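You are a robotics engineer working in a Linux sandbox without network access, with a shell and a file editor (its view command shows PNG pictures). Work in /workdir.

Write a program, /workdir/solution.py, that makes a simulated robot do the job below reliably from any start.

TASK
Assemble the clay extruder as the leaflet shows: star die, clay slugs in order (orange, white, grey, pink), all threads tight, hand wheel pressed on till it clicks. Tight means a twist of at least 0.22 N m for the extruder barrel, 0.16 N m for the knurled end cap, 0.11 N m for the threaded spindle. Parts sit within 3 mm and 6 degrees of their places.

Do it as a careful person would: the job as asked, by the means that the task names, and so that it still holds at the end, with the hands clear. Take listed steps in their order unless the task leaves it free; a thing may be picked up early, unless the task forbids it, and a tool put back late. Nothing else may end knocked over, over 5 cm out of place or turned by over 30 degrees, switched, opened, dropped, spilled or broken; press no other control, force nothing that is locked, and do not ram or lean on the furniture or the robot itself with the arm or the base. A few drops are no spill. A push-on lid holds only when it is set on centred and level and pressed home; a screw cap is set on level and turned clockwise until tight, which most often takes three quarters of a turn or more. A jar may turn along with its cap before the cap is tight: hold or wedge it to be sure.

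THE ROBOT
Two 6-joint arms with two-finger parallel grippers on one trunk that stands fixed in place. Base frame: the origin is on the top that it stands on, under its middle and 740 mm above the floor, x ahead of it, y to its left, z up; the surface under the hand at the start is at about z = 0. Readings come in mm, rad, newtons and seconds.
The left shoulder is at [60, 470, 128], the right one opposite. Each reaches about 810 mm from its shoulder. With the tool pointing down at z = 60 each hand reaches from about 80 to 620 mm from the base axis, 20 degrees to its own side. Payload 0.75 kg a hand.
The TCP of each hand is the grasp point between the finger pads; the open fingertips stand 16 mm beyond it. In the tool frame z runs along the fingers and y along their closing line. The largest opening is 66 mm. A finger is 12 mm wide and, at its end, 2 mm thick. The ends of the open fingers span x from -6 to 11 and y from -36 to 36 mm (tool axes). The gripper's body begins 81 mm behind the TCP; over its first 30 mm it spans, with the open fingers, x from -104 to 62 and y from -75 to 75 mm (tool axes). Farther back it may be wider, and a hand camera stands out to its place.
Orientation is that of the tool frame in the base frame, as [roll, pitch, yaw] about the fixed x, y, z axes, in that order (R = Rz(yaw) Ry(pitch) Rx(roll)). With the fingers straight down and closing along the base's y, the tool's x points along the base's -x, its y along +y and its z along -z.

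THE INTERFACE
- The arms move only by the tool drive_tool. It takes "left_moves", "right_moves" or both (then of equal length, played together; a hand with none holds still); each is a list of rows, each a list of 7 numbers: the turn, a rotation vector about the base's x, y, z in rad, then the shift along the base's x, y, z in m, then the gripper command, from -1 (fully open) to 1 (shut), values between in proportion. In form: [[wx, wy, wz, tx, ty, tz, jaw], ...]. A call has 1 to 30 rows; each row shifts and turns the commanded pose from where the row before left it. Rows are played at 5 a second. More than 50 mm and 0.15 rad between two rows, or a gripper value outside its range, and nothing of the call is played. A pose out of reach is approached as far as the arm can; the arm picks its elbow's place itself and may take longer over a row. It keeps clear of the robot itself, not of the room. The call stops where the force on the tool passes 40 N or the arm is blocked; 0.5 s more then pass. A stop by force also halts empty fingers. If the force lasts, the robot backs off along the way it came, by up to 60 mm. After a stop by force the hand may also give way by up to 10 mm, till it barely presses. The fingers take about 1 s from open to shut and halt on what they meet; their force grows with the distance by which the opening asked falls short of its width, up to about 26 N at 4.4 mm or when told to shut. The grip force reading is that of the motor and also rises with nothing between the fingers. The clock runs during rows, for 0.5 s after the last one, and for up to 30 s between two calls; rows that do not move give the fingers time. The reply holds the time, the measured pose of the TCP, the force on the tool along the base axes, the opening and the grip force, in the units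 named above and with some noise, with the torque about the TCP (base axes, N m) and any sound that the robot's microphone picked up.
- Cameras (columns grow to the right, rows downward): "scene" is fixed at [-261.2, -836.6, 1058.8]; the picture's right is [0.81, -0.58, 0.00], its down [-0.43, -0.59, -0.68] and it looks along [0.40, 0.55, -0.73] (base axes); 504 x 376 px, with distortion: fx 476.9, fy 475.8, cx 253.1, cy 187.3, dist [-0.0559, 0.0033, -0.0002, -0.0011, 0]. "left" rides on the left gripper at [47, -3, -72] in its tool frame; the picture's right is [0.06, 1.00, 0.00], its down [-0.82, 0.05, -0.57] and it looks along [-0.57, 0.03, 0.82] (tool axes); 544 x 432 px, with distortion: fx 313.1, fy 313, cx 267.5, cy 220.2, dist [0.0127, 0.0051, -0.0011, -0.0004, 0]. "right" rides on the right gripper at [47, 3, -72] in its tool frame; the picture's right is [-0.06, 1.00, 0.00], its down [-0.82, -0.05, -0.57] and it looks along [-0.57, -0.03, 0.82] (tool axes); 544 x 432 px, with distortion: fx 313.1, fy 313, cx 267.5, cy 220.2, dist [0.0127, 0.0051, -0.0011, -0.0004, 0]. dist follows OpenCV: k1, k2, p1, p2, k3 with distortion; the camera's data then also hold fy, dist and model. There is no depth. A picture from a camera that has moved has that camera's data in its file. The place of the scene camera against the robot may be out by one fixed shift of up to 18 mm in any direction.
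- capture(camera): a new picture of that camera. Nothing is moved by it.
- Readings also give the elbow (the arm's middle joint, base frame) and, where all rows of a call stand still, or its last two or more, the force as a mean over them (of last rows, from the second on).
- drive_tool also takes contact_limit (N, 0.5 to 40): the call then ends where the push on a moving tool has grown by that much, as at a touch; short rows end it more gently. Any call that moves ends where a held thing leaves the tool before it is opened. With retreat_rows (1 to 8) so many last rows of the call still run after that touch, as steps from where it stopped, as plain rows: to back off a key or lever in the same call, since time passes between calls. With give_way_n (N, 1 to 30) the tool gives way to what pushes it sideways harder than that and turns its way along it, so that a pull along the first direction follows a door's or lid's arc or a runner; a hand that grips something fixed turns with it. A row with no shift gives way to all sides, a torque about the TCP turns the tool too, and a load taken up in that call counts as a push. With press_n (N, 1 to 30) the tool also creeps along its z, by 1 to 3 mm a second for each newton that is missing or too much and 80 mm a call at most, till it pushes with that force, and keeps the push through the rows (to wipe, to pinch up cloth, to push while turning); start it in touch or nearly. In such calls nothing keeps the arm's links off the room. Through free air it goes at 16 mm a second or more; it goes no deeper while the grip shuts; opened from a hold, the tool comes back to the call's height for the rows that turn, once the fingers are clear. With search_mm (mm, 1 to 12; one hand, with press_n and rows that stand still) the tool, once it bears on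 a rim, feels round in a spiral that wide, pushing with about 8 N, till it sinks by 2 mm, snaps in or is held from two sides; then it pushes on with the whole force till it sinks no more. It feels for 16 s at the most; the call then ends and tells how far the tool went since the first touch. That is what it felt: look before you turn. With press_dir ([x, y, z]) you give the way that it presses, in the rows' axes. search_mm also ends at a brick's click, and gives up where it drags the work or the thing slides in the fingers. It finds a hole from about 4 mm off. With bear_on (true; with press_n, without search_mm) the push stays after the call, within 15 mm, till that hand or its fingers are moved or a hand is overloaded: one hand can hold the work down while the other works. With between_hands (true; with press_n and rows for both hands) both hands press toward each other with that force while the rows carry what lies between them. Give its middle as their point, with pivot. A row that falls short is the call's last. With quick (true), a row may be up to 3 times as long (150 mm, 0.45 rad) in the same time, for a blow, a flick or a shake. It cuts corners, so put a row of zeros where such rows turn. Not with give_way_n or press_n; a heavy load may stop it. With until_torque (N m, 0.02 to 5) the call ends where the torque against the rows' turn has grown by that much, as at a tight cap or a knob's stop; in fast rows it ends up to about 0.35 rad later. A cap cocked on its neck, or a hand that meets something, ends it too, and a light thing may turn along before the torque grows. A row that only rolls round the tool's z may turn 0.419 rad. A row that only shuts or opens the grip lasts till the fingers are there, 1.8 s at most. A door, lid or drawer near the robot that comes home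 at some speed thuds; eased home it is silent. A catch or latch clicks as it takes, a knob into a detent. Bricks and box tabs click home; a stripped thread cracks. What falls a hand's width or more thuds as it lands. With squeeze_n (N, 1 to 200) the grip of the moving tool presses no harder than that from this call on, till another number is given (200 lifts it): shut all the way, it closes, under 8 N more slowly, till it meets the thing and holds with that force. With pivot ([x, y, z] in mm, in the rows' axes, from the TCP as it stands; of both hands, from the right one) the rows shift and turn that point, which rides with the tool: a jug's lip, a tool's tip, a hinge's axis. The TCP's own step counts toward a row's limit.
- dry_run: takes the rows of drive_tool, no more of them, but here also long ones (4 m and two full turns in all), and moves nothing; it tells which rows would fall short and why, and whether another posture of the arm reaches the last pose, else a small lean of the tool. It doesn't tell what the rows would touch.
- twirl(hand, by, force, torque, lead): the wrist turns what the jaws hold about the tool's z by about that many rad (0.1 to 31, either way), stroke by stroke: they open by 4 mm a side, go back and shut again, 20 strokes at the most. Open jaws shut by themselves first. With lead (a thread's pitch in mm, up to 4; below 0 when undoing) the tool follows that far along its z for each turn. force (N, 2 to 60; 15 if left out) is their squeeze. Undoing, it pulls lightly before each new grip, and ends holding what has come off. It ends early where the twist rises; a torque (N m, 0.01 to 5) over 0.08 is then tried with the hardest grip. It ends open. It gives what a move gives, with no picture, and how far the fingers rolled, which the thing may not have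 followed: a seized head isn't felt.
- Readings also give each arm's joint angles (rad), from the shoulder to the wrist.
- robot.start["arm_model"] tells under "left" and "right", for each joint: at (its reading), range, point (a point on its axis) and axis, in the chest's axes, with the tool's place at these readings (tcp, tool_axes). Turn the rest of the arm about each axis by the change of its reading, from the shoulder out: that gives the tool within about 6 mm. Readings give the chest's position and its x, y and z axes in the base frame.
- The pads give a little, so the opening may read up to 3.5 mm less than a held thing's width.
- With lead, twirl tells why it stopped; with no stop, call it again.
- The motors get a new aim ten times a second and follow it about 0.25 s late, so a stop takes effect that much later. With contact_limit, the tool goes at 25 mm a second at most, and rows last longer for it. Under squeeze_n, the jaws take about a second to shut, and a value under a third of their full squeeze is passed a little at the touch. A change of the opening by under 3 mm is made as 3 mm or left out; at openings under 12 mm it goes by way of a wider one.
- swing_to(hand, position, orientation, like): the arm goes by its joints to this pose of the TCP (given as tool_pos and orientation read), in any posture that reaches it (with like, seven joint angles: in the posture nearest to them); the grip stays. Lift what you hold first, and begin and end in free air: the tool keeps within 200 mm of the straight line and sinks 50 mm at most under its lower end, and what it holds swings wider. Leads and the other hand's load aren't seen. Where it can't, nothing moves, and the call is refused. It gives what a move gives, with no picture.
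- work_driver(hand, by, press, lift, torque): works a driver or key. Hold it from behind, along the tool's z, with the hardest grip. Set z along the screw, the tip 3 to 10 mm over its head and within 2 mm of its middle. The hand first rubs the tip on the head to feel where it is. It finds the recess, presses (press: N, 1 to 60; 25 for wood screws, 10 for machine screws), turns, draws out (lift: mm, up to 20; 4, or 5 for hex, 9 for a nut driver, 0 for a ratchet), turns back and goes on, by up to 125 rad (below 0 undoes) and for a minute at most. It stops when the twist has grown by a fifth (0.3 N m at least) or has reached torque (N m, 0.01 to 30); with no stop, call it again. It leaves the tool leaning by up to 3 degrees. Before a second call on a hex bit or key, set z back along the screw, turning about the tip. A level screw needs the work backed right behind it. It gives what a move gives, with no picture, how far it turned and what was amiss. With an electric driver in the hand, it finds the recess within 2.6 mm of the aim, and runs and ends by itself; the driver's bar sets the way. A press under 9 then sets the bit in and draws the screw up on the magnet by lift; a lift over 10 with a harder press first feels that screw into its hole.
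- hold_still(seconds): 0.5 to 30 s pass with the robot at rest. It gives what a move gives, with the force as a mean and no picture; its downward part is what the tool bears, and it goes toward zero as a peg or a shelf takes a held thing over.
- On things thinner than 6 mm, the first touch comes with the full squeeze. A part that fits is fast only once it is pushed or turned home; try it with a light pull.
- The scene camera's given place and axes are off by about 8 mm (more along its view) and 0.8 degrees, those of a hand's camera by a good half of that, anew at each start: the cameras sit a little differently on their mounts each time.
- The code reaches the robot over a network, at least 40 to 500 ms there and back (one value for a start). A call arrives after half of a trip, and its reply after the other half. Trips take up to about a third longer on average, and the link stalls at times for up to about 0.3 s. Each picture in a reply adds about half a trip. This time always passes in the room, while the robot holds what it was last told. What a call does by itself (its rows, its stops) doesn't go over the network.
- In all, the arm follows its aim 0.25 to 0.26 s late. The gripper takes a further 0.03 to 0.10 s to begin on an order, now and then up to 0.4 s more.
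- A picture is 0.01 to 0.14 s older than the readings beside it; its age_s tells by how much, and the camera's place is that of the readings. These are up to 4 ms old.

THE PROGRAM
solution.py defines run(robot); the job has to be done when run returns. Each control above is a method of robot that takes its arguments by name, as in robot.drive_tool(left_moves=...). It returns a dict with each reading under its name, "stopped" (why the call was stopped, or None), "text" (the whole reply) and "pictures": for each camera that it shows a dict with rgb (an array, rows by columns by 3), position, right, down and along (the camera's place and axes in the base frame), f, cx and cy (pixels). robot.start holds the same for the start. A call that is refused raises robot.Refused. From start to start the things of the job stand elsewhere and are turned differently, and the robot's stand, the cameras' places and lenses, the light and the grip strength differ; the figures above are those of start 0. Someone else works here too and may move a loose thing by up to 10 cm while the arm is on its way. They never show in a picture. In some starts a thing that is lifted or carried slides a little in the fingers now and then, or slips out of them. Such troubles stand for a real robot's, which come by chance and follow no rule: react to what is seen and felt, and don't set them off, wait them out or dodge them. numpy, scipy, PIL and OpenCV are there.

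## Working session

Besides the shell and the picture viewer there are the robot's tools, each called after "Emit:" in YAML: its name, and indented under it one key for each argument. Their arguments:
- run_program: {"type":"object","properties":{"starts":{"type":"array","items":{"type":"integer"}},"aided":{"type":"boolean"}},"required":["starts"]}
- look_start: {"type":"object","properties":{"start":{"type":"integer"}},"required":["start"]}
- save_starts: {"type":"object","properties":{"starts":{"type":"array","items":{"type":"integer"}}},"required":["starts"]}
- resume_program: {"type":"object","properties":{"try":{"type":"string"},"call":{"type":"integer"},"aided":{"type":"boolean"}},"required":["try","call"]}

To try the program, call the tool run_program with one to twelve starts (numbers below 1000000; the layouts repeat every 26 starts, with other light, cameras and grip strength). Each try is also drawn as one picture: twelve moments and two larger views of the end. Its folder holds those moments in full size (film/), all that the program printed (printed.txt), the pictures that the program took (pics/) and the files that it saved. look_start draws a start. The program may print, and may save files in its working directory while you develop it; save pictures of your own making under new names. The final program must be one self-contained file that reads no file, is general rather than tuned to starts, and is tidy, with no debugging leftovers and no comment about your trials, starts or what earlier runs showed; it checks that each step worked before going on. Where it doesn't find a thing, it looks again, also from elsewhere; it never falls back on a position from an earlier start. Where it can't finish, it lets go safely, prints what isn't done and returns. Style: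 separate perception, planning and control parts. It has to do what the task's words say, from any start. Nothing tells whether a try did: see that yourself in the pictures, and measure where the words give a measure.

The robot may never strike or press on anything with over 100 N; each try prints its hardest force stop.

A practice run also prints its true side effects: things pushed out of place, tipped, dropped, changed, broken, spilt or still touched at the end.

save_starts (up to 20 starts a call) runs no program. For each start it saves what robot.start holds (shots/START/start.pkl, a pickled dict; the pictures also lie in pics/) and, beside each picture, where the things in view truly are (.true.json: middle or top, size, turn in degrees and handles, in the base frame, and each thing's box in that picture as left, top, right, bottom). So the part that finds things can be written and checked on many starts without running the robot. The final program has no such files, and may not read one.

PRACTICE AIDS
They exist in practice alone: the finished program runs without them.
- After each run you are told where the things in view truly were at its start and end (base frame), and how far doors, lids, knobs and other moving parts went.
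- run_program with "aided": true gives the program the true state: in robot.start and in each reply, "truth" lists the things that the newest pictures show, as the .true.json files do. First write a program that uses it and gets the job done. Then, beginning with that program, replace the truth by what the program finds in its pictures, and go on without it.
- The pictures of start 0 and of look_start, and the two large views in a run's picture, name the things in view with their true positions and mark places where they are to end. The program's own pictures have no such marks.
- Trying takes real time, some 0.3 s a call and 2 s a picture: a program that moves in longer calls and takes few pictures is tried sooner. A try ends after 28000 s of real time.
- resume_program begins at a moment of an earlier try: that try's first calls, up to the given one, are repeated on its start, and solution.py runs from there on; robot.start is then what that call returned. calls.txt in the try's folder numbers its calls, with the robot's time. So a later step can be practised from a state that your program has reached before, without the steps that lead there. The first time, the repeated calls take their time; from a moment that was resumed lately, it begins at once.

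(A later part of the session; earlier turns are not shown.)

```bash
def P(T): return '%s tilt %.1f yaw %.1f'%(np.round(T[:3,3],1),np.degrees(min(tilt_of(T),np.pi-tilt_of(T))),np.degrees(yaw_of(T)))
_N=[0]
def pic_of(view): return dict(rgb=view.rgb,f=view.focal[0],fy=view.focal[1],cx=view.middle[0]+.5,cy=view.middle[1]+.5,dist=view.dist)
def show(view,items,label):
    _N[0]+=1; pic=pic_of(view); pic['rgb']=cv2.imencode('.png',view.rgb)[1]
    pickle.dump((label,pic,view.kin.__dict__,view.read_joints,view.opening,[(next((n for n in SHAPES if SHAPES[n] is s),None),T) for s,T in items],dict(_TRUTH[0])),open('v%03d_%s.pkl'%(_N[0],label.replace(' ','_')),'wb'))
_TRUTH=[{}]
def keep_views(job,views,label):
    _N[0]+=1; out=[]
    for v in views:
        pic=pic_of(v); pic['rgb']=cv2.imencode('.png',v.rgb)[1]; out.append((job.arm_of(v.kin).side,pic,v.read_joints,v.opening))
    start={k:v for k,v in job.robot.start.items() if k!='pictures'}
    pickle.dump((start,out,{s:a.kin.__dict__ for s,a in job.arms.items()},job.scene.__dict__,job.robot.truth),open('w%03d_%s.pkl'%(_N[0],label),'wb'))
def report(job,names):
    sc=job.scene; truth=job.robot.truth
    d={n:sc.middle(n)-truth[n]['centre'] for n in sc.poses if n in truth and n in TINTS and n!='leaflet'}
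    sh=np.median(list(d.values()),0)*[1,1,0] if d else 0
    L('FOUND shift',sh,'; '.join('%s %s'%(n,'MISSING' if n not in sc.poses else 'q%.2f %s'%(sc.quality.get(n,0),'' if n in d and np.linalg.norm(d[n]-sh)<3.5 else '!!%s at %s'%(np.round(d[n]-sh) if n in d else '',np.round(sc.middle(n))))) for n in names))
def tr(job,n):
    _TRUTH[0]=job.robot.truth; t=job.robot.truth.get(n)
    return '' if not t else 'T%s y%d t%d %s%s'%([int(c) for c in t['centre']],t['yaw'],t['tilt'],[int(c) for c in t['foot_top_z']],'' if t['call']>=job.robot.n-1 else ' old')
def rd(arm): return 'tool %s F %s M %s op %.1f'%(P(arm.tool),arm.reply.get(arm.side+'_mean force',arm.reply[arm.side+'_force']),arm.reply[arm.side+'_moment'],arm.opening)
EOF
cat > build.py <<'EOF'
import sys,glob
# build.py              final build (no #DEV lines)
# build.py dev [RESUME=..] [STOP=n] [file.py ...]   with harness
txt=''.join(open(f).read() for f in sorted(glob.glob('/workdir/dev/src/*.py')))
open('/workdir/dev/lib.py','w').write('def L(*a): pass\ndef P(T): return ""\n'+txt)
if not sys.argv[1:]: txt=''.join(l for l in txt.splitlines(True) if not l.rstrip().endswith('#DEV'))
else:
    txt+='\n\n'+open('/workdir/dev/harness.py').read()
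    for a in sys.argv[2:]:
        if a.endswith('.py'): txt+='\n\n'+open(a).read()
        else: k,v=a.split('='); txt+='\n%s=%s\n'%(k,v if v.isdigit() else repr(v))
open('/workdir/solution.py','w').write(txt)
EOF
python3 build.py dev
cat > tp.py <<'EOF'
# offline plan test on saved scenes
import sys,glob; sys.path.insert(0,'/workdir/dev')
from data import *
def simulate(sc,kins,verbose=True):
    fit=kins['right']; K=list(kins.values()); o=[]
    def relay(n):
        g=plan_relay(sc,K,fit,n); del sc.poses[n]
        for att in ('standing','lying','as held'):
            p=plan_place(sc,g.kin,n,g.held,fit,att)
            if p is not None: break
        sc.poses[n]=p; o.append('%s:%s%d%s'%(n.split()[0],'RL'[g.kin.mirror<0],np.degrees(angle_between(g.held[:3,2],-UP))+.5,att[0]))
    try:
        for i in range(16):
            st=sc.poses['stand'][:3,3]
            if can_build(sc,fit,st): break
            goal,way=plan_slide(sc,fit); sc.reserved=np.c_[np.linspace(st,goal,8)[:,:2],np.full(8,95)]
            if way: relay(way[0])
            else:
                k,t,w=plan_push(sc,K,goal); sc.move('stand',shifted(sc.poses['stand'],w)); o.append('PUSH %s %d R%d'%('RL'[k.mirror<0],np.linalg.norm(w),fit.bearing(goal)[1]))
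        sc.reserved=np.array([[*sc.poses['stand'][:2,3],95]]); o.append('|')
        for n in PARTS:
            for i in range(5):
                g=ready_grasp(sc,fit,n)
                if g: break
                relay(n)
            else: o.append('LOOP '+n)
            del sc.poses[n]; base=PARTS[n].base; held=hold_from_above(n)
            p=plan_release(sc,fit,n,held,[pose(sc.top(base),rot_z(s)) for s in SPINS],[base])
            if p is None: o.append('NOPLACE '+n)
            else: plan_side_look(sc,fit,p@inverse(held),np.vstack([hand_spheres(PARTS[n].width),load_spheres(n,held)]))
            sc.mount(n)
    except Trouble as t: o.append('TROUBLE %s'%t)
    return ' '.join(o)
if __name__=='__main__':
  for f in sorted(glob.glob('/workdir/runs/*/scene.pkl')):
    run=f.split('/')[-2]; start=pickle.load(open(f.replace('scene','survey'),'rb'))[0]
    old=pickle.load(open(f,'rb')); sc=Scene(); sc.poses=old.poses; sc.clutter=old.clutter
    miss=[n for n in TINTS if n not in sc.poses]
    if miss: print(run,'missing',miss); continue
    t0=time.time(); print(run,simulate(sc,{s:Kinematics(s,start) for s in SIDES}),'%.0fs'%(time.time()-t0),flush=True)
  k=Kinematics('right',start)
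  for sw in (0,10,-10): print([round(k.ease(k.joints(k.around_shoulder((a+sw)*DEG,r,h,(t-2*sw)*DEG,l*DEG))),2) for a,r,h,t,l in SURVEY])
EOF
python3 tp.py
```

```text
008_start2 missing ['spindle']
008_start5 cap:R0s PUSH R 94 R426 | holder:L0s star:L0s barrel:L55s pink:R12s spindle:R55s wheel:L0s 2s
009_start0 | holder:L0s star:L0s barrel:L55s grey:L12s pink:R12s spindle:R55s wheel:L0s 2s
009_start12 missing ['holder']
009_start16 missing ['holder', 'spindle']
009_start3 missing ['spindle']
009_start7 white:R0s PUSH R 160 R400 | holder:L0s star:L0s barrel:L55s orange:R55s pink:L12s spindle:R90l spindle:R55s wheel:L0s 3s
009_start9 pink:R0s PUSH R 126 R422 | holder:L0s star:L0s barrel:L55s spindle:R55s wheel:L0s 1s
014_start18 cap:R0s PUSH R 127 R400 | holder:L0s star:L0s barrel:R55s spindle:R55s wheel:L0s 2s
014_start20 missing ['spindle']
014_start21 grey:R0s orange:L0s PUSH L 18 R432 PUSH R 182 R380 | holder:L0s star:L0s barrel:L55s pink:R22s spindle:R55s wheel:L0s 2s
014_start23 pink:R0s PUSH R 131 R432 | star:L0s barrel:L55s cap:L0s spindle:R78l spindle:R55s wheel:L0s 2s
[0.25, 0.25, 0.15, 0.21, 0.28, 0.25, 0.24, 0.15]
[0.22, 0.3, 0.01, 0.12, 0.28, 0.22, 0.25, 0.31]
[0.3, 0.22, 0.31, 0.32, 0.28, 0.3, 0.25, 0.01]
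```

```bash
cd /workdir/dev; ls -la . src; wc -l src/*.py harness.py
```

```text
.:
total 268
drwxr-xr-x 4 agent agent  4096 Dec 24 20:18 .
drwxr-xr-x 8 agent agent  4096 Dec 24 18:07 ..
-rw-r--r-- 1 agent agent  1833 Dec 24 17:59 ba.py
-rw-r--r-- 1 agent agent  2794 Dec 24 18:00 ba2.py
-rw-r--r-- 1 agent agent  1718 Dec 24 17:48 base0.py
-rw-r--r-- 1 agent agent   670 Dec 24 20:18 build.py
-rw-r--r-- 1 agent agent   400 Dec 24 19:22 c.py
-rw-r--r-- 1 agent agent  2469 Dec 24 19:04 data.py
-rw-r--r-- 1 agent agent   363 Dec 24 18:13 devlog.py
-rw-r--r-- 1 agent agent   767 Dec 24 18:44 e1.py
-rw-r--r-- 1 agent agent  2479 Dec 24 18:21 e2.py
-rw-r--r-- 1 agent agent   642 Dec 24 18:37 e3.py
-rw-r--r-- 1 agent agent   673 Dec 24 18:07 fing.py
-rw-r--r-- 1 agent agent  3500 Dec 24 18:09 fing2.py
-rw-r--r-- 1 agent agent  2649 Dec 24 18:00 fit.py
-rw-r--r-- 1 agent agent  2741 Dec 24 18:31 geo.py
-rw-r--r-- 1 agent agent  2218 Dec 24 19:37 geo2.py
-rw-r--r-- 1 agent agent  5263 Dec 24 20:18 harness.py
-rw-r--r-- 1 agent agent  1312 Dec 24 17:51 kin.py
-rw-r--r-- 1 agent agent 93941 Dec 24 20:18 lib.py
-rw-r--r-- 1 agent agent   719 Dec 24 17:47 m.py
-rw-r--r-- 1 agent agent   750 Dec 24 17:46 mont.py
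-rw-r--r-- 1 agent agent   378 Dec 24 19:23 off.py
-rw-r--r-- 1 agent agent  4047 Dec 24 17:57 sfm.py
drwxr-xr-x 2 agent agent  4096 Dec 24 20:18 src
drwxr-xr-x 2 agent agent  4096 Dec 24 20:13 src_ctx3
-rw-r--r-- 1 agent agent   499 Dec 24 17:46 stats.py
-rw-r--r-- 1 agent agent   845 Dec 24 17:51 t1.py
-rw-r--r-- 1 agent agent   887 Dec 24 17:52 t2.py
-rw-r--r-- 1 agent agent  1519 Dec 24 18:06 t3.py
-rw-r--r-- 1 agent agent   564 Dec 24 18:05 t4.py
-rw-r--r-- 1 agent agent  2001 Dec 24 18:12 t5.py
-rw-r--r-- 1 agent agent   817 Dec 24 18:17 tc.py
-rw-r--r-- 1 agent agent   836 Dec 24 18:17 tc2.py
-rw-r--r-- 1 agent agent  1489 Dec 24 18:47 td.py
-rw-r--r-- 1 agent agent  2326 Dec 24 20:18 tp.py
-rw-r--r-- 1 agent agent   914 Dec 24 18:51 x1.py
-rw-r--r-- 1 agent agent   650 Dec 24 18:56 x2.py
-rw-r--r-- 1 agent agent  1187 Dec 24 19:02 x3.py
-rw-r--r-- 1 agent agent   975 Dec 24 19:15 x4.py
-rw-r--r-- 1 agent agent  2060 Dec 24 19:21 x5.py
-rw-r--r-- 1 agent agent  1117 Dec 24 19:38 x6.py
-rw-r--r-- 1 agent agent  1575 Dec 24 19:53 x7.py
-rw-r--r-- 1 agent agent  1262 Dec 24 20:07 x8.py

src:
total 112
drwxr-xr-x 2 agent agent  4096 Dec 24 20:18 .
drwxr-xr-x 4 agent agent  4096 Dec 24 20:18 ..
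-rw-r--r-- 1 agent agent  6210 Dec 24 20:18 10_geometry.py
-rw-r--r-- 1 agent agent  3690 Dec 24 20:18 20_robot.py
-rw-r--r-- 1 agent agent  2891 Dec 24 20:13 30_things.py
-rw-r--r-- 1 agent agent 11980 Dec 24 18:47 40_views.py
-rw-r--r-- 1 agent agent  5351 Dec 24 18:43 45_fit.py
-rw-r--r-- 1 agent agent 13601 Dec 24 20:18 50_find.py
-rw-r--r-- 1 agent agent 19386 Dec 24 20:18 60_plan.py
-rw-r--r-- 1 agent agent  7808 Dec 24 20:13 70_arm.py
-rw-r--r-- 1 agent agent 11613 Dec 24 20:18 80_job.py
-rw-r--r-- 1 agent agent 11375 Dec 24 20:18 90_assembly.py
  179 src/10_geometry.py
   77 src/20_robot.py
   62 src/30_things.py
  228 src/40_views.py
   99 src/45_fit.py
  250 src/50_find.py
  399 src/60_plan.py
  161 src/70_arm.py
  247 src/80_job.py
  251 src/90_assembly.py
   72 harness.py
 2025 total
```

```bash
cd /workdir/dev; cat src/10_geometry.py src/20_robot.py src/30_things.py
```

```text
"""Assembles the clay extruder with two arms and their hand cameras.

The file has four parts: models (geometry, robot, things), perception, planning and control.
Lengths are in mm, angles in rad, poses are 4 x 4 matrices in the base frame.
"""
import heapq
import itertools
import math
from dataclasses import dataclass
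from functools import partial

import cv2
import numpy as np
from scipy.optimize import least_squares
from scipy.spatial import ConvexHull
from scipy.spatial.distance import cdist
from scipy.spatial.transform import Rotation


class Trouble(Exception):
    """A step did not work; the message tells what was seen or felt."""


# ======================================================================================
# Models: geometry
# ======================================================================================

DEG = np.pi / 180
UP = np.array([0.0, 0.0, 1.0])


def rot_y(a):
    c, s = math.cos(a), math.sin(a)
    return np.array([[c, 0, s], [0, 1, 0], [-s, 0, c]])


def rot_z(a):
    c, s = math.cos(a), math.sin(a)
    return np.array([[c, -s, 0], [s, c, 0], [0, 0, 1]])


def rot_vec(w):
    return cv2.Rodrigues(np.asarray(w, float))[0]


def vec_rot(R):
    return Rotation.from_matrix(R).as_rotvec()


def pose(p=(0, 0, 0), R=np.eye(3)):
    T = np.eye(4)
    T[:3, :3], T[:3, 3] = R, p
    return T


def inverse(T):
    return pose(-T[:3, :3].T @ T[:3, 3], T[:3, :3].T)


def apply(T, points):
    return np.asarray(points, float) @ T[:3, :3].T + T[:3, 3]


def shifted(T, by):
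    return pose(T[:3, 3] + by, T[:3, :3])


def unit(v):
    return v / np.maximum(np.linalg.norm(v, axis=-1, keepdims=True), 1e-9)


def angle_between(a, b):
    return math.acos(max(-1.0, min(1.0, a @ b / math.sqrt((a @ a) * (b @ b)))))


def wrap(a, period=2 * np.pi):
    return (a + period / 2) % period - period / 2


def turn_onto(a, b):
    """The smallest rotation that takes direction a to direction b."""
    axis = np.cross(a, b)
    if np.linalg.norm(axis) < 1e-6:
        axis = np.cross(a, [0.6, 0.8, 0.0])
    return rot_vec(unit(axis) * angle_between(a, b))


def between(a, b, step):
    """Poses along the straight way from a (left out) to b, about step mm apart."""
    shift, turn = b[:3, 3] - a[:3, 3], vec_rot(b[:3, :3] @ a[:3, :3].T)
    count = 1 + int(max(np.linalg.norm(shift), 150 * np.linalg.norm(turn)) / step)
    return [pose(a[:3, 3] + t * shift, rot_vec(t * turn) @ a[:3, :3]) for t in np.arange(1, count + 1) / count]


def spun(T, angle, about):
    """A pose turned about the upright through a point."""
    return pose(about, rot_z(angle)) @ shifted(T, -np.asarray(about))


def yaw_of(T):
    return float(np.arctan2(T[1, 0], T[0, 0]))


def tilt_of(T):
    return angle_between(T[:3, 2], UP)


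def pointing_down(yaw, lean=0.0):
    """Tool axes with the camera looking towards yaw and the fingers leaning that way."""
    return rot_z(yaw) @ rot_y(np.pi - lean)



def ring(radius, z, sides=48):
    """Corners of a regular polygon about the z axis, the first of them on x."""
    turn = np.arange(sides) * 2 * np.pi / sides
    return np.c_[radius * np.cos(turn), radius * np.sin(turn), np.full(sides, z)]


def edge_pieces(a, b, normal, other_normal):
    """Cuts an edge into short pieces: rows of middle, extent and its two faces' normals."""
    count = int(np.linalg.norm(b - a) / 2.5) + 1
    middles = a + (np.arange(count)[:, None] + 0.5) / count * (b - a)
    return np.c_[middles, np.tile(np.r_[(b - a) / count, normal, other_normal], (count, 1))]


class Solid:
    """A convex body, with the rims of any holes in its upper and lower face."""

    def __init__(self, corners, rims=()):
        self.corners = np.asarray(corners, float)
        self.low, self.high = self.corners.min(0), self.corners.max(0)
        hull = ConvexHull(self.corners)
        self.planes = np.unique(hull.equations.round(5), axis=0)
        normals, edges = hull.equations[:, :3], []
        for face, (triangle, neighbours) in enumerate(zip(hull.simplices, hull.neighbors)):
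            for k, other in enumerate(neighbours):
                if other > face and normals[face] @ normals[other] < 0.9999:
                    edges.append(edge_pieces(*self.corners[np.delete(triangle, k)], normals[face], normals[other]))
        for rim in rims:
            normal = UP * np.sign(rim[0, 2] - self.corners[:, 2].mean())
            edges += [edge_pieces(a, b, normal, normal) for a, b in zip(rim, np.roll(rim, 1, axis=0))]
        self.edges = np.vstack(edges)

    def outline(self, eye):
        """Middles and extents of the pieces of edge that show from a place."""
        middle, extent, normal, other = np.split(self.edges, 4, axis=1)
        facing, other_facing = (((eye - middle) * n).sum(1) > 0 for n in (normal, other))
        bend = (normal * other).sum(1)
        shown = (facing != other_facing) | (facing & ((bend < 0.6) | (bend > 0.9999)))
        return middle[shown], extent[shown]

    def distance(self, points):
        """How far points lie outside (at least)."""
        return (points @ self.planes[:, :3].T + self.planes[:, 3]).max(-1)

    def hides(self, points, eye):
        """Which points lie in or behind this body, seen from a place."""
        at_eye = self.planes[:, :3] @ eye + self.planes[:, 3] + 0.2
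        at_point = points @ self.planes[:, :3].T + self.planes[:, 3] + 0.2
        crossing = at_eye / np.where(at_eye == at_point, 1e-9, at_eye - at_point)
        enters = np.where(at_point < at_eye, crossing, 0).max(1)
        leaves = np.where(at_point > at_eye, crossing, 1).min(1)
        return enters < np.minimum(leaves, 1)


def turned(profile, sides=48, rims=()):
    """A body of revolution from (radius, height) pairs."""
    return Solid(np.vstack([ring(r, z, sides) for r, z in profile]), rims)


def cylinder(radius, low, high, fillet=0.0, rims=()):
    arc = np.arange(4) * np.pi / 6 if fillet else [0.0]
    return turned([(radius - fillet * (1 - np.cos(a)), z + way * fillet * (np.sin(a) - 1))
                   for a in arc for z, way in ((low, -1), (high, 1))], rims=rims)


def box(x_range, y_range, z_range, rims=()):
    return Solid(list(itertools.product(x_range, y_range, z_range)), rims)

# ======================================================================================
# Models: the robot
# ======================================================================================

SIDES = {"right": 1, "left": -1}
UPPER_ARM = np.array([60.0, 0.0, 300.0])
FOREARM, HAND = 300.0, 200.0
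FULL_OPENING, FINGERTIP = 66.0, 16.0
PAD_X = 3.0  # the middle of the pads along the tool's x
# Outline of a shut finger as its camera sees it: front edge, tip and outer edge.
FINGER_OUTLINE = np.array([[-18.23, 4.61, -30], [-1.35, -0.13, 15.75], [8.78, 0.08, 16.41], [17.33, 23.12, -30]])


class Kinematics:
    """One arm's joints and its camera mount; calibration fills in offsets and mount."""

    def __init__(self, side, start):
        model = start["arm_model"][side]
        self.mirror = SIDES[side]
        self.shoulder = np.round(start["chest position"]) + model["point"][1]
        self.limits = np.delete(np.array(model["range"]), 2, axis=0)
        self.forget_calibration()

    def forget_calibration(self):
        self.offsets = np.zeros(6)  # true joint angles less the read ones
        roll = Rotation.from_euler("xyz", [-35.0, 0, 90 + 3.43 * self.mirror], degrees=True)
        self.mount = pose([47, 3 * self.mirror, -72], roll.as_matrix())

    def chain(self, q):
        """Elbow, wrist and tool pose at joint angles q."""
        upper = rot_z(self.mirror * q[0]) @ rot_y(q[1])
        fore = upper @ rot_y(q[2])
        tool = fore @ rot_z(self.mirror * q[3]) @ rot_y(q[4]) @ rot_z(self.mirror * q[5])
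        elbow = self.shoulder + upper @ UPPER_ARM
        wrist = elbow + FOREARM * fore[:, 2]
        return elbow, wrist, pose(wrist + HAND * tool[:, 2], tool)

    def tool(self, q):
        return self.chain(q)[2]

    def joints(self, T):
        """Joint angles for a tool pose, elbow up; None if it is too far away."""
        d = T[:3, 3] - HAND * T[:3, 2] - self.shoulder
        upper, bend = np.linalg.norm(UPPER_ARM), np.arctan2(UPPER_ARM[0], UPPER_ARM[2])
        cosine = (d @ d - upper ** 2 - FOREARM ** 2) / (2 * upper * FOREARM)
        if abs(cosine) > 1:
            return None
        knee, azimuth = np.arccos(cosine), np.arctan2(d[1], d[0])
        rise = np.arctan2(np.hypot(d[0], d[1]), d[2])
        rise -= np.arctan2(FOREARM * np.sin(knee), upper + FOREARM * np.cos(knee))
        W = (rot_z(azimuth) @ rot_y(rise + knee)).T @ T[:3, :3]
        return np.array([self.mirror * azimuth, rise - bend, knee + bend,
                         self.mirror * np.arctan2(W[1, 2], W[0, 2]), np.arccos(np.clip(W[2, 2], -1, 1)),
                         self.mirror * np.arctan2(W[2, 1], -W[2, 0])])

    def ease(self, q):
        """How far (rad) a posture is from joint limits, full stretch and a straight wrist."""
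        if q is None:
            return -1.0
        to_limits = np.minimum(q - self.limits[:, 0], self.limits[:, 1] - q).min()
        return float(min(to_limits - 0.1, q[2] - 0.5, q[4] - 0.3, 2.0 - abs(q[3]), q[0] + 0.6, 1.75 - q[0]))

    def reaches(self, T):
        return self.ease(self.joints(T)) > 0

    def bearing(self, point):
        """Direction and level distance of a point from the shoulder."""
        d = np.asarray(point)[:2] - self.shoulder[:2]
        return float(np.arctan2(d[1], d[0])), float(np.hypot(*d))

    def around_shoulder(self, azimuth, radius, height, turn=0.0, lean=0.0):
        """A tool pose given in polar terms; angles count towards the other arm."""
        azimuth, turn = self.mirror * azimuth, self.mirror * turn
        p = self.shoulder[:2] + radius * np.array([np.cos(azimuth), np.sin(azimuth)])
        return pose([*p, height], pointing_down(azimuth + turn, lean))



# ======================================================================================
# Models: the things (each stands on its own z = 0, with its axis along z)
# ======================================================================================

BOARD = np.array([330.0, 880.0, 9.0])
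SLUGS = ("orange slug", "white slug", "grey slug", "pink slug")
SHAPES = {
    "board": [box((-165, 165), (-440, 440), (0, 9))],
    "leaflet": [Solid([(x, y, z) for x, z in ((0, 0), (195, 0), (195, 265)) for y in (-210, 210)])],
    "block": [box((-40, 40), (-40, 40), (0, 45), rims=[ring(5.3, 45)])],
    "stand": [box((-69.3, 69.3), (-59, 59), (0, 10)), cylinder(32, 10, 44, rims=[ring(23.7, 44, 6) @ rot_z(30 * DEG)])],
    "holder": [cylinder(21.7, 16, 35, rims=[ring(18.7, 35)])],
    **dict.fromkeys(("star die", "square die"), [turned([(16, 0), (17, 1), (17, 8), (16, 9)], rims=[ring(16, 0), ring(16, 9)])]),
    "barrel": [cylinder(17, 0, 95, rims=[ring(15, 0), ring(15, 95)])],
    **dict.fromkeys(SLUGS, [turned([(11.8, 0), (13.1, 4), (13.5, 8), (13.1, 12), (11.8, 16)])]),
    "piston": [cylinder(13.4, 0, 18)],
    "cap": [turned([(22, 0), (22, 21.5), (20.5, 23)], rims=[ring(5.8, 23)])],
    "spindle": [turned([(3.5, 0), (4.8, 2), (4.8, 82)]), turned([(13, 82), (14, 83), (14, 95), (13, 96)], rims=[ring(13, 96)]),
                turned([(4.7, 96), (4.7, 107), (3.8, 108)], rims=[ring(3.8, 108)])],
    "wheel": [turned([(27, 0), (27, 13.2), (22, 17), (5, 19)])],
}


def height_of(name):
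    return max(solid.high[2] for solid in SHAPES[name])


@dataclass(frozen=True)
class Part:
    """Where a part goes and how it is handled."""
    base: str  # what it goes in or on
    seat: float  # how high its foot ends over the stand's
    width: float  # between the pads
    height: float
    tips: float  # how high the fingertips stay when it is taken from above
    squeeze: float
    side_holds: tuple  # heights on its axis at which it can be taken from the side
    either_way_up: bool = False


@dataclass(frozen=True)
class Thread:
    travel: float  # from where the part first rests to its seat
    pitch: float
    tight: float  # N m


# In the leaflet's order.
PARTS = {
    "holder": Part("stand", 28, 44, 35, 21, 20, (25,)),
    "star die": Part("holder", 45, 34, 9, 2.5, 15, (4.5, 6.5), True),
    "barrel": Part("holder", 54, 34, 95, 70, 26, (60, 50, 70), True),
    **{name: Part("barrel", 54 + 16 * i, 27, 16, 4.5, 4, (8.5,), True) for i, name in enumerate(SLUGS)},
    "piston": Part("barrel", 118, 28, 18, 7, 15, (9,)),
    "cap": Part("barrel", 139, 44.5, 23, 7, 20, (12,)),
    "spindle": Part("cap", 137, 28, 108, 80, 26, (89,)),
    "wheel": Part("spindle", 233, 54, 19, 3, 26, (8,)),
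}
THREADS = {"barrel": Thread(6.5, 2, 0.22), "cap": Thread(6, 2, 0.16), "spindle": Thread(20, 5, 0.11)}
BLOCK_FLOOR = 5.0  # how high the spindle's foot stands in the block
```

```bash
cd /workdir/dev; cat src/40_views.py src/45_fit.py
```

```text
# ======================================================================================
# Perception: pictures and self-calibration
# ======================================================================================


def sample(image, uv):
    """Bilinear lookup at pixel places of any shape."""
    flat = np.asarray(uv, np.float32).reshape(-1, 2)
    rows = np.resize(flat, (-(-len(flat) // 1024), 1024, 2))
    values = cv2.remap(image, rows, None, cv2.INTER_LINEAR, borderMode=cv2.BORDER_REPLICATE)
    return values.reshape(-1, *image.shape[2:])[:len(flat)].reshape(*np.shape(uv)[:-1], *image.shape[2:])


def ground_grid(x_range, y_range, step, z):
    x, y = np.meshgrid(np.arange(*x_range, step), np.arange(*y_range, step), indexing="ij")
    return np.stack([x, y, np.full(x.shape, z)], -1).astype(np.float32)


class View:
    """A picture of a hand camera with the posture that it was taken from."""

    def __init__(self, picture, kin, read_joints, opening):
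        self.rgb = np.ascontiguousarray(picture["rgb"])
        self.focal = np.array([picture["f"], picture.get("fy", picture["f"])])
        self.middle = np.array([picture["cx"], picture["cy"]]) - 0.5
        self.dist = np.array(picture.get("dist", np.zeros(5)), float)
        self.kin, self.read_joints, self.opening = kin, read_joints, opening
        self.smooth = cv2.GaussianBlur(self.rgb.astype(np.float32), (0, 0), 0.8)
        self.slopes = [cv2.Scharr(self.smooth, -1, *way, scale=1 / 32) for way in ((1, 0), (0, 1))]
        self.tints = {}
        self.place()

    def place(self):
        """Takes over the arm's present calibration and masks the fingers."""
        self.tool = self.kin.tool(self.read_joints + self.kin.offsets)
        self.camera = self.tool @ self.kin.mount
        self.eye = self.camera[:3, 3]
        self.open_area = np.ones(self.rgb.shape[:2], np.uint8)
        front, tip_front, tip_back, back = FINGER_OUTLINE
        outline = np.array([front + 0.7 * (front - tip_front), tip_front, tip_back, back,
                            back + [0, 90, 0], front + [-12, 90, -30]]) + [0, self.opening / 2, 0]
        for side in (1, -1):
            corners = self.project(apply(self.tool, outline * [1, side, 1]), distorted=False)
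            cv2.fillPoly(self.open_area, [np.round(corners).astype(np.int32)], 0)
        self.open_area = cv2.erode(self.open_area, np.ones((7, 7)), borderValue=0)

    def project(self, points, camera=None, distorted=True):
        camera = self.camera if camera is None else camera
        local = (points - camera[:3, 3]) @ camera[:3, :3]
        xy = local[..., :2] / np.maximum(local[..., 2:], 1e-3)
        if distorted:
            xy = np.clip(xy, -3, 3)
            x, y = xy[..., 0], xy[..., 1]
            k1, k2, p1, p2, _ = self.dist
            r = x * x + y * y
            gain = 1 + r * (k1 + k2 * r)
            xy = np.stack([x * gain + 2 * p1 * x * y + p2 * (r + 2 * x * x),
                           y * gain + 2 * p2 * x * y + p1 * (r + 2 * y * y)], -1)
        return xy * self.focal + self.middle

    def directions(self, uv):
        """Unit rays through pixels, in the camera's own axes."""
        K = np.array([[self.focal[0], 0, self.middle[0]], [0, self.focal[1], self.middle[1]], [0, 0, 1]])
        xy = cv2.undistortPoints(np.asarray(uv, float).reshape(-1, 1, 2), K, self.dist).reshape(-1, 2)
        return unit(np.c_[xy, np.ones(len(xy))])

    def shows(self, uv):
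        return sample(self.open_area, uv) > 0


def finger_edges(view, mount):
    """Pixels along both fingers' outlines and the outward normals there."""
    points, ahead, signs = [], [], []
    for side in (1, -1):
        outline = (FINGER_OUTLINE + [0, view.opening / 2, 0]) * [1, side, 1]
        for a, b, steps in ((0, 1, np.linspace(0.1, 0.95, 24)), (1, 2, np.linspace(0.2, 0.8, 6)),
                            (2, 3, np.linspace(0.05, 0.7, 16))):
            points.append(outline[a] + steps[:, None] * (outline[b] - outline[a]))
            ahead.append(points[-1] + unit(outline[b] - outline[a]))
            signs += [side] * len(steps)
    uv = view.project(np.vstack(points), mount)
    along = unit(view.project(np.vstack(ahead), mount) - uv)
    return uv, np.c_[along[:, 1], -along[:, 0]] * np.array(signs)[:, None]


def peak_offset(before, at, after):
    """Where a parabola through three samples peaks, from the middle one."""
    return np.clip(0.5 * (before - after) / np.minimum(before - 2 * at + after, -1e-9), -1, 1)


def find_fingers(views):
    """Locates the fingers in one hand's pictures: a first mount and their outline's pixels."""
    view = views[0]
    image = np.median([v.smooth.mean(2) for v in views], axis=0).astype(np.float32)
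    logs = np.log(image + 10)

    def contrast(mount, gap):
        uv, normal = finger_edges(view, mount)
        return np.minimum(sample(logs, uv + gap * normal) - sample(logs, uv - gap * normal), 0.8).sum()

    mount = view.kin.mount
    for steps, gap in (((np.arange(-10, 11, 2), np.arange(-10, 11, 2), np.arange(-18, 19, 3)), 6),
                       ((np.arange(-2, 2.1, 0.7), np.arange(-2, 2.1, 0.7), np.arange(-4, 4.1, 1)), 2.5)):
        mount = max((mount @ pose(d) for d in itertools.product(*steps)), key=lambda m: contrast(m, gap))
    uv, normal = finger_edges(view, mount)
    reach = np.arange(-6, 6.1, 0.5)
    slope = np.gradient(sample(image, uv[:, None] + reach[:, None] * normal[:, None]), axis=1)
    slope = cv2.GaussianBlur(slope, (5, 1), 1.0)
    best, rows = 1 + slope[:, 1:-1].argmax(1), np.arange(len(uv))
    fine = peak_offset(slope[rows, best - 1], slope[rows, best], slope[rows, best + 1])
    edge = uv + (reach[best] + 0.5 * fine)[:, None] * normal
    inside = np.all((edge > 6) & (edge < np.array(image.shape[::-1]) - 7), axis=1)
    return mount, edge, inside & (slope[rows, best] > 1)


def track_grain(views, search):
    """Follows specks of the table from picture to picture: rows of view, track, u, v."""
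    step, half = 0.8, 14
    grid = ground_grid((60, 640), (-560, 520), step, BOARD[2])
    flats = []
    for view in views:
        uv = view.project(grid).astype(np.float32)
        r, g, b = cv2.split(cv2.GaussianBlur(view.smooth, (0, 0), 2))
        wood = cv2.morphologyEx(((r > 1.06 * g) & (g > 1.04 * b)).astype(np.uint8), cv2.MORPH_CLOSE, np.ones((9, 9)))
        usable = cv2.remap(wood * view.open_area, uv, None, cv2.INTER_NEAREST)
        usable[np.linalg.norm(grid - view.eye, axis=-1) > 500] = 0
        flat = cv2.remap(np.log(view.rgb.mean(2, dtype=np.float32) + 10), uv, None, cv2.INTER_CUBIC)
        flats.append((cv2.GaussianBlur(flat, (0, 0), 1.0) - cv2.GaussianBlur(flat, (0, 0), 5),
                      cv2.erode(usable, np.ones((25, 25)), borderValue=0)))
    rows, count, span = [], 0, half + int(search / step)
    for i, (flat, usable) in enumerate(flats):
        specks = cv2.goodFeaturesToTrack(flat, 70, 0.03, 18, mask=usable, blockSize=7)
        for col, row in [] if specks is None else specks.reshape(-1, 2).astype(int):
            patch = flat[row - half:row + half + 1, col - half:col + half + 1]
            if patch.shape != (2 * half + 1,) * 2:
                continue
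            seen = [(i, grid[row, col])]
            for j, (other, other_usable) in enumerate(flats):
                if j == i or not other_usable[row, col]:
                    continue
                top, left = max(0, row - span), max(0, col - span)
                match = cv2.matchTemplate(other[top:row + span + 1, left:col + span + 1], patch, cv2.TM_CCOEFF_NORMED)
                r, c = np.unravel_index(match.argmax(), match.shape)
                rivals = match.copy()
                rivals[max(0, r - 4):r + 5, max(0, c - 4):c + 5] = 0
                if (match[r, c] > max(0.72, rivals.max() + 0.1) and 0 < r < len(match) - 1
                        and 0 < c < match.shape[1] - 1 and other_usable[top + r + half, left + c + half]):
                    fine = [peak_offset(*match[r - 1:r + 2, c]), peak_offset(*match[r, c - 1:c + 2]), 0]
                    seen.append((j, grid[top + r + half, left + c + half] + step * np.array(fine)))
            if len(seen) > 1:
                rows += [(j, count, *views[j].project(place)) for j, place in seen]
                count += 1
    return np.array(rows).reshape(-1, 4)


def table_level(heights):
    """The table's height among specks that lie on it or on the board."""
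    levels = np.arange(-7, 7.1, 0.5)[:, None]
    misses = np.minimum(np.abs(heights - levels), np.abs(heights - levels - BOARD[2]))
    return levels[np.minimum(misses, 2.5).sum(1).argmin(), 0]


def calibrate(views):
    """Fits both arms' joint offsets and camera mounts to the fingers and the table's grain.

    Returns the tracked specks of the table in the base frame.
    """
    arms = list({id(v.kin): v.kin for v in views}.values())
    arm_of = [arms.index(v.kin) for v in views]
    fingers = []
    for kin in arms:
        own = [v for v in views if v.kin is kin]
        kin.mount, edge, good = find_fingers(own)
        fingers.append((own[0], kin.mount, edge, good))
    spread = np.tile(np.r_[np.array([1.0, 0.5, 0.5, 3, 3, 3]) * DEG, 5, 5, 5, np.full(3, 0.4 * DEG)], len(arms))

    def unpack(x):
        x = (x * spread).reshape(-1, 12)
        return x[:, :6], [f[1] @ pose(d[6:9], rot_vec(d[9:])) for f, d in zip(fingers, x)]

    def intersect(x, levels, trust):
        offsets, mounts = unpack(x)
        cameras = np.array([v.kin.tool(v.read_joints + offsets[a]) @ mounts[a] for v, a in zip(views, arm_of)])
        rays, eyes = np.einsum("nij,nj->ni", cameras[seen_in, :3, :3], local), cameras[seen_in, :3, 3]
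        across = np.eye(3) - rays[:, :, None] * rays[:, None, :]
        A, b = np.add.reduceat(across, first), np.add.reduceat(np.einsum("nij,nj->ni", across, eyes), first)
        A[:, 2, 2] += trust ** 2
        b[:, 2] += trust ** 2 * levels
        points = np.linalg.solve(A, b[..., None])[..., 0]
        return points, np.einsum("nij,nj->ni", across, points[track] - eyes)

    def errors(x, levels, trust):
        points, misses = intersect(x, levels, trust)
        outlines = []
        for (view, _, edge, good), mount in zip(fingers, unpack(x)[1]):
            uv, normal = finger_edges(view, mount)
            outlines.append(((uv - edge) * normal).sum(1)[good])
        return np.concatenate([misses.ravel(), trust * (points[:, 2] - levels), *outlines, 0.5 * x])

    x = np.zeros(len(spread))
    for search, scales in ((45, (8, 2, 0.6)), (12, (0.4,))):
        for view in views:
            view.place()
        rows = track_grain(views, search)
        if len(rows) < 150:
            raise Trouble("the table shows too little grain to calibrate the cameras")
        seen_in, track = rows[:, 0].astype(int), rows[:, 1].astype(int)
        first = np.flatnonzero(np.diff(track, prepend=-1))
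        local = np.vstack([views[j].directions(uv) for j, uv in zip(seen_in, rows[:, 2:])])
        levels, trust = np.full(len(first), BOARD[2] * 0.7), np.full(len(first), 0.05)
        for scale in scales:
            x = least_squares(errors, x, loss="cauchy", f_scale=scale, max_nfev=12, args=(levels, trust)).x
        for _ in range(2):
            points, misses = intersect(x, levels, np.full(len(first), 0.02))
            heights = points[:, 2] - table_level(points[:, 2])
            levels = np.where(heights > BOARD[2] / 2, BOARD[2], 0.0)
            sure = (np.abs(heights - levels) < 2.5) & (np.maximum.reduceat(np.abs(misses).max(1), first) < 1)
            trust = np.where(sure, 0.5, 0.02)
            x = least_squares(errors, x, loss="soft_l1", f_scale=0.3, max_nfev=8, args=(levels, trust)).x
        for kin, offsets, mount in zip(arms, *unpack(x)):
            kin.offsets, kin.mount = offsets, mount
    for view in views:
        view.place()
    if sure.mean() < 0.5:
        raise Trouble("the pictures of the table do not agree with each other")
    return points[sure]



# ======================================================================================
# Perception: fitting a shape to edges
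# ======================================================================================


def visible_outline(shape, T, view, others=()):
    """Pieces of a shape's edges that a view shows: places, pixels, normals and weights.

    others are (shape, pose) pairs that may stand in the way.
    """
    eye = apply(inverse(T), view.eye)
    middles, extents = [], []
    for solid in shape:
        middle, extent = solid.outline(eye)
        for other in shape:
            if other is not solid:
                clear = ~other.hides(middle, eye)
                middle, extent = middle[clear], extent[clear]
        middles.append(middle)
        extents.append(extent)
    points, extents = apply(T, np.vstack(middles)), np.vstack(extents) @ T[:3, :3].T
    uv = view.project(points)
    clear = view.shows(uv) & ((points - view.eye) @ view.camera[:3, 2] > 20)
    for other, place in others:
        back = inverse(place)
        for solid in other:
            clear[clear] = ~solid.hides(apply(back, points[clear]), apply(back, view.eye))
    points, uv = points[clear], uv[clear]
    along = view.project(points + extents[clear] / 2) - view.project(points - extents[clear] / 2)
    return points, uv, unit(along[:, ::-1] * [1, -1]), np.minimum(np.linalg.norm(along, axis=1) / 3, 1.5)


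def edges_across(view, uv, normal, reach):
    """The four clearest edges on each line through a pixel: their offsets and strengths (0 to 1)."""
    steps = np.arange(-int(reach) - 1, int(reach) + 2.0)
    pixels = uv[:, None] + steps[:, None] * normal[:, None]
    du, dv = (sample(slope, pixels) for slope in view.slopes)
    nu, nv = normal.T[:, :, None, None]
    across, along = np.linalg.norm(du * nu + dv * nv, axis=-1), np.linalg.norm(dv * nu - du * nv, axis=-1)
    power = np.maximum(across ** 2 - 3 * along ** 2, 0)
    strength = power / (power + (0.035 * (sample(view.smooth, pixels).mean(-1) + 30)) ** 2) * view.shows(pixels)
    before, at, after = across[:, :-2], across[:, 1:-1], across[:, 2:]
    strength = strength[:, 1:-1] * (at > before) * (at >= after) * (0.5 + 0.5 * at / (at.max(1, keepdims=True) + 1e-6))
    best = np.argsort(-strength, axis=1)[:, :4]
    return [np.take_along_axis(a, best, 1) for a in (steps[1:-1] + peak_offset(before, at, after), strength)]


def edge_evidence(shape, T, views, others, reach, pivot):
    """For each visible piece of edge: pixels moved per change of pose, nearby edges and a weight."""
    found = []
    for view in views:
        points, uv, normal, weight = visible_outline(shape, T, view, others)
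        if len(points) > 5:
            slopes = np.stack([((view.project(points + 0.1 * axis) - uv) * normal).sum(1) * 10 for axis in np.eye(3)], 1)
            pixels = min(4 + reach * np.linalg.norm(slopes, axis=1).max(), 40)
            found.append((np.c_[slopes, np.cross(points - pivot, slopes)], *edges_across(view, uv, normal, pixels), weight))
    return [np.concatenate(column) for column in zip(*found)]


def fit_shape(shape, T, views, spread, others=(), about=None):
    """Moves a shape from a guessed pose onto the edges in some views.

    spread tells how far off the guess may be: three shifts (mm) and three turns (degrees),
    along the axes of the pose about. Returns the pose and the share of its outline that lies on edges.
    """
    about = pose(T[:3, 3]) if about is None else about
    scale = np.kron(np.eye(2), about[:3, :3]) * (np.array(spread, float) * [1, 1, 1, DEG, DEG, DEG])
    guess, x = T, np.zeros(6)
    for reach, widths in ((1.5 * max(spread[:3]), (2.0, 1.4)), (0.5, (1.4, 1.0, 0.8)), (0.0, (0.8, 0.7, 0.7))):
        evidence = edge_evidence(shape, T, views, others, reach, about[:3, 3] + scale[:3] @ x)
        if not evidence:
            return T, 0.0
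        J, offsets, strengths, weights = evidence
        J, step = J @ scale, np.zeros(6)

        def support(moves, width):
            misses = offsets - moves[..., None]
            return misses, strengths * np.exp(-0.5 * (misses / width) ** 2)

        if reach > 0.5:
            pixels = np.sqrt(weights @ J ** 2 / weights.sum())
            counts = np.minimum(np.ceil(1.5 * pixels / 1.8) * (pixels > 1), 12)
            while np.prod(2 * counts + 1) > 3000:
                counts[counts.argmax()] -= 1
            grid = np.array(list(itertools.product(*(np.linspace(-1.5, 1.5, 2 * int(n) + 1) * (n > 0) for n in counts))))
            some = slice(None, None, len(J) // 250 + 1)
            near = strengths[some] * np.exp(-0.125 * (offsets[some] - (grid @ J[some].T)[..., None]) ** 2)
            step = grid[(near.max(-1) @ weights[some] * np.exp(-0.02 * (grid ** 2).sum(1))).argmax()]
        for width in widths * 2:
            misses, votes = support(J @ step, width)
            rows, best = np.arange(len(J)), votes.argmax(1)
            trust = 0.3 * weights * votes[rows, best]
            step = step + np.linalg.solve(J.T @ (trust[:, None] * J) + np.eye(6), J.T @ (trust * misses[rows, best]) - x - step)
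        x = x + step
        change = scale @ x
        T = pose(about[:3, 3] + change[:3], rot_vec(change[3:])) @ shifted(guess, -about[:3, 3])
    return T, float(support(J @ step, 1.0)[1].max(1) @ weights / (weights.sum() + 5))
```

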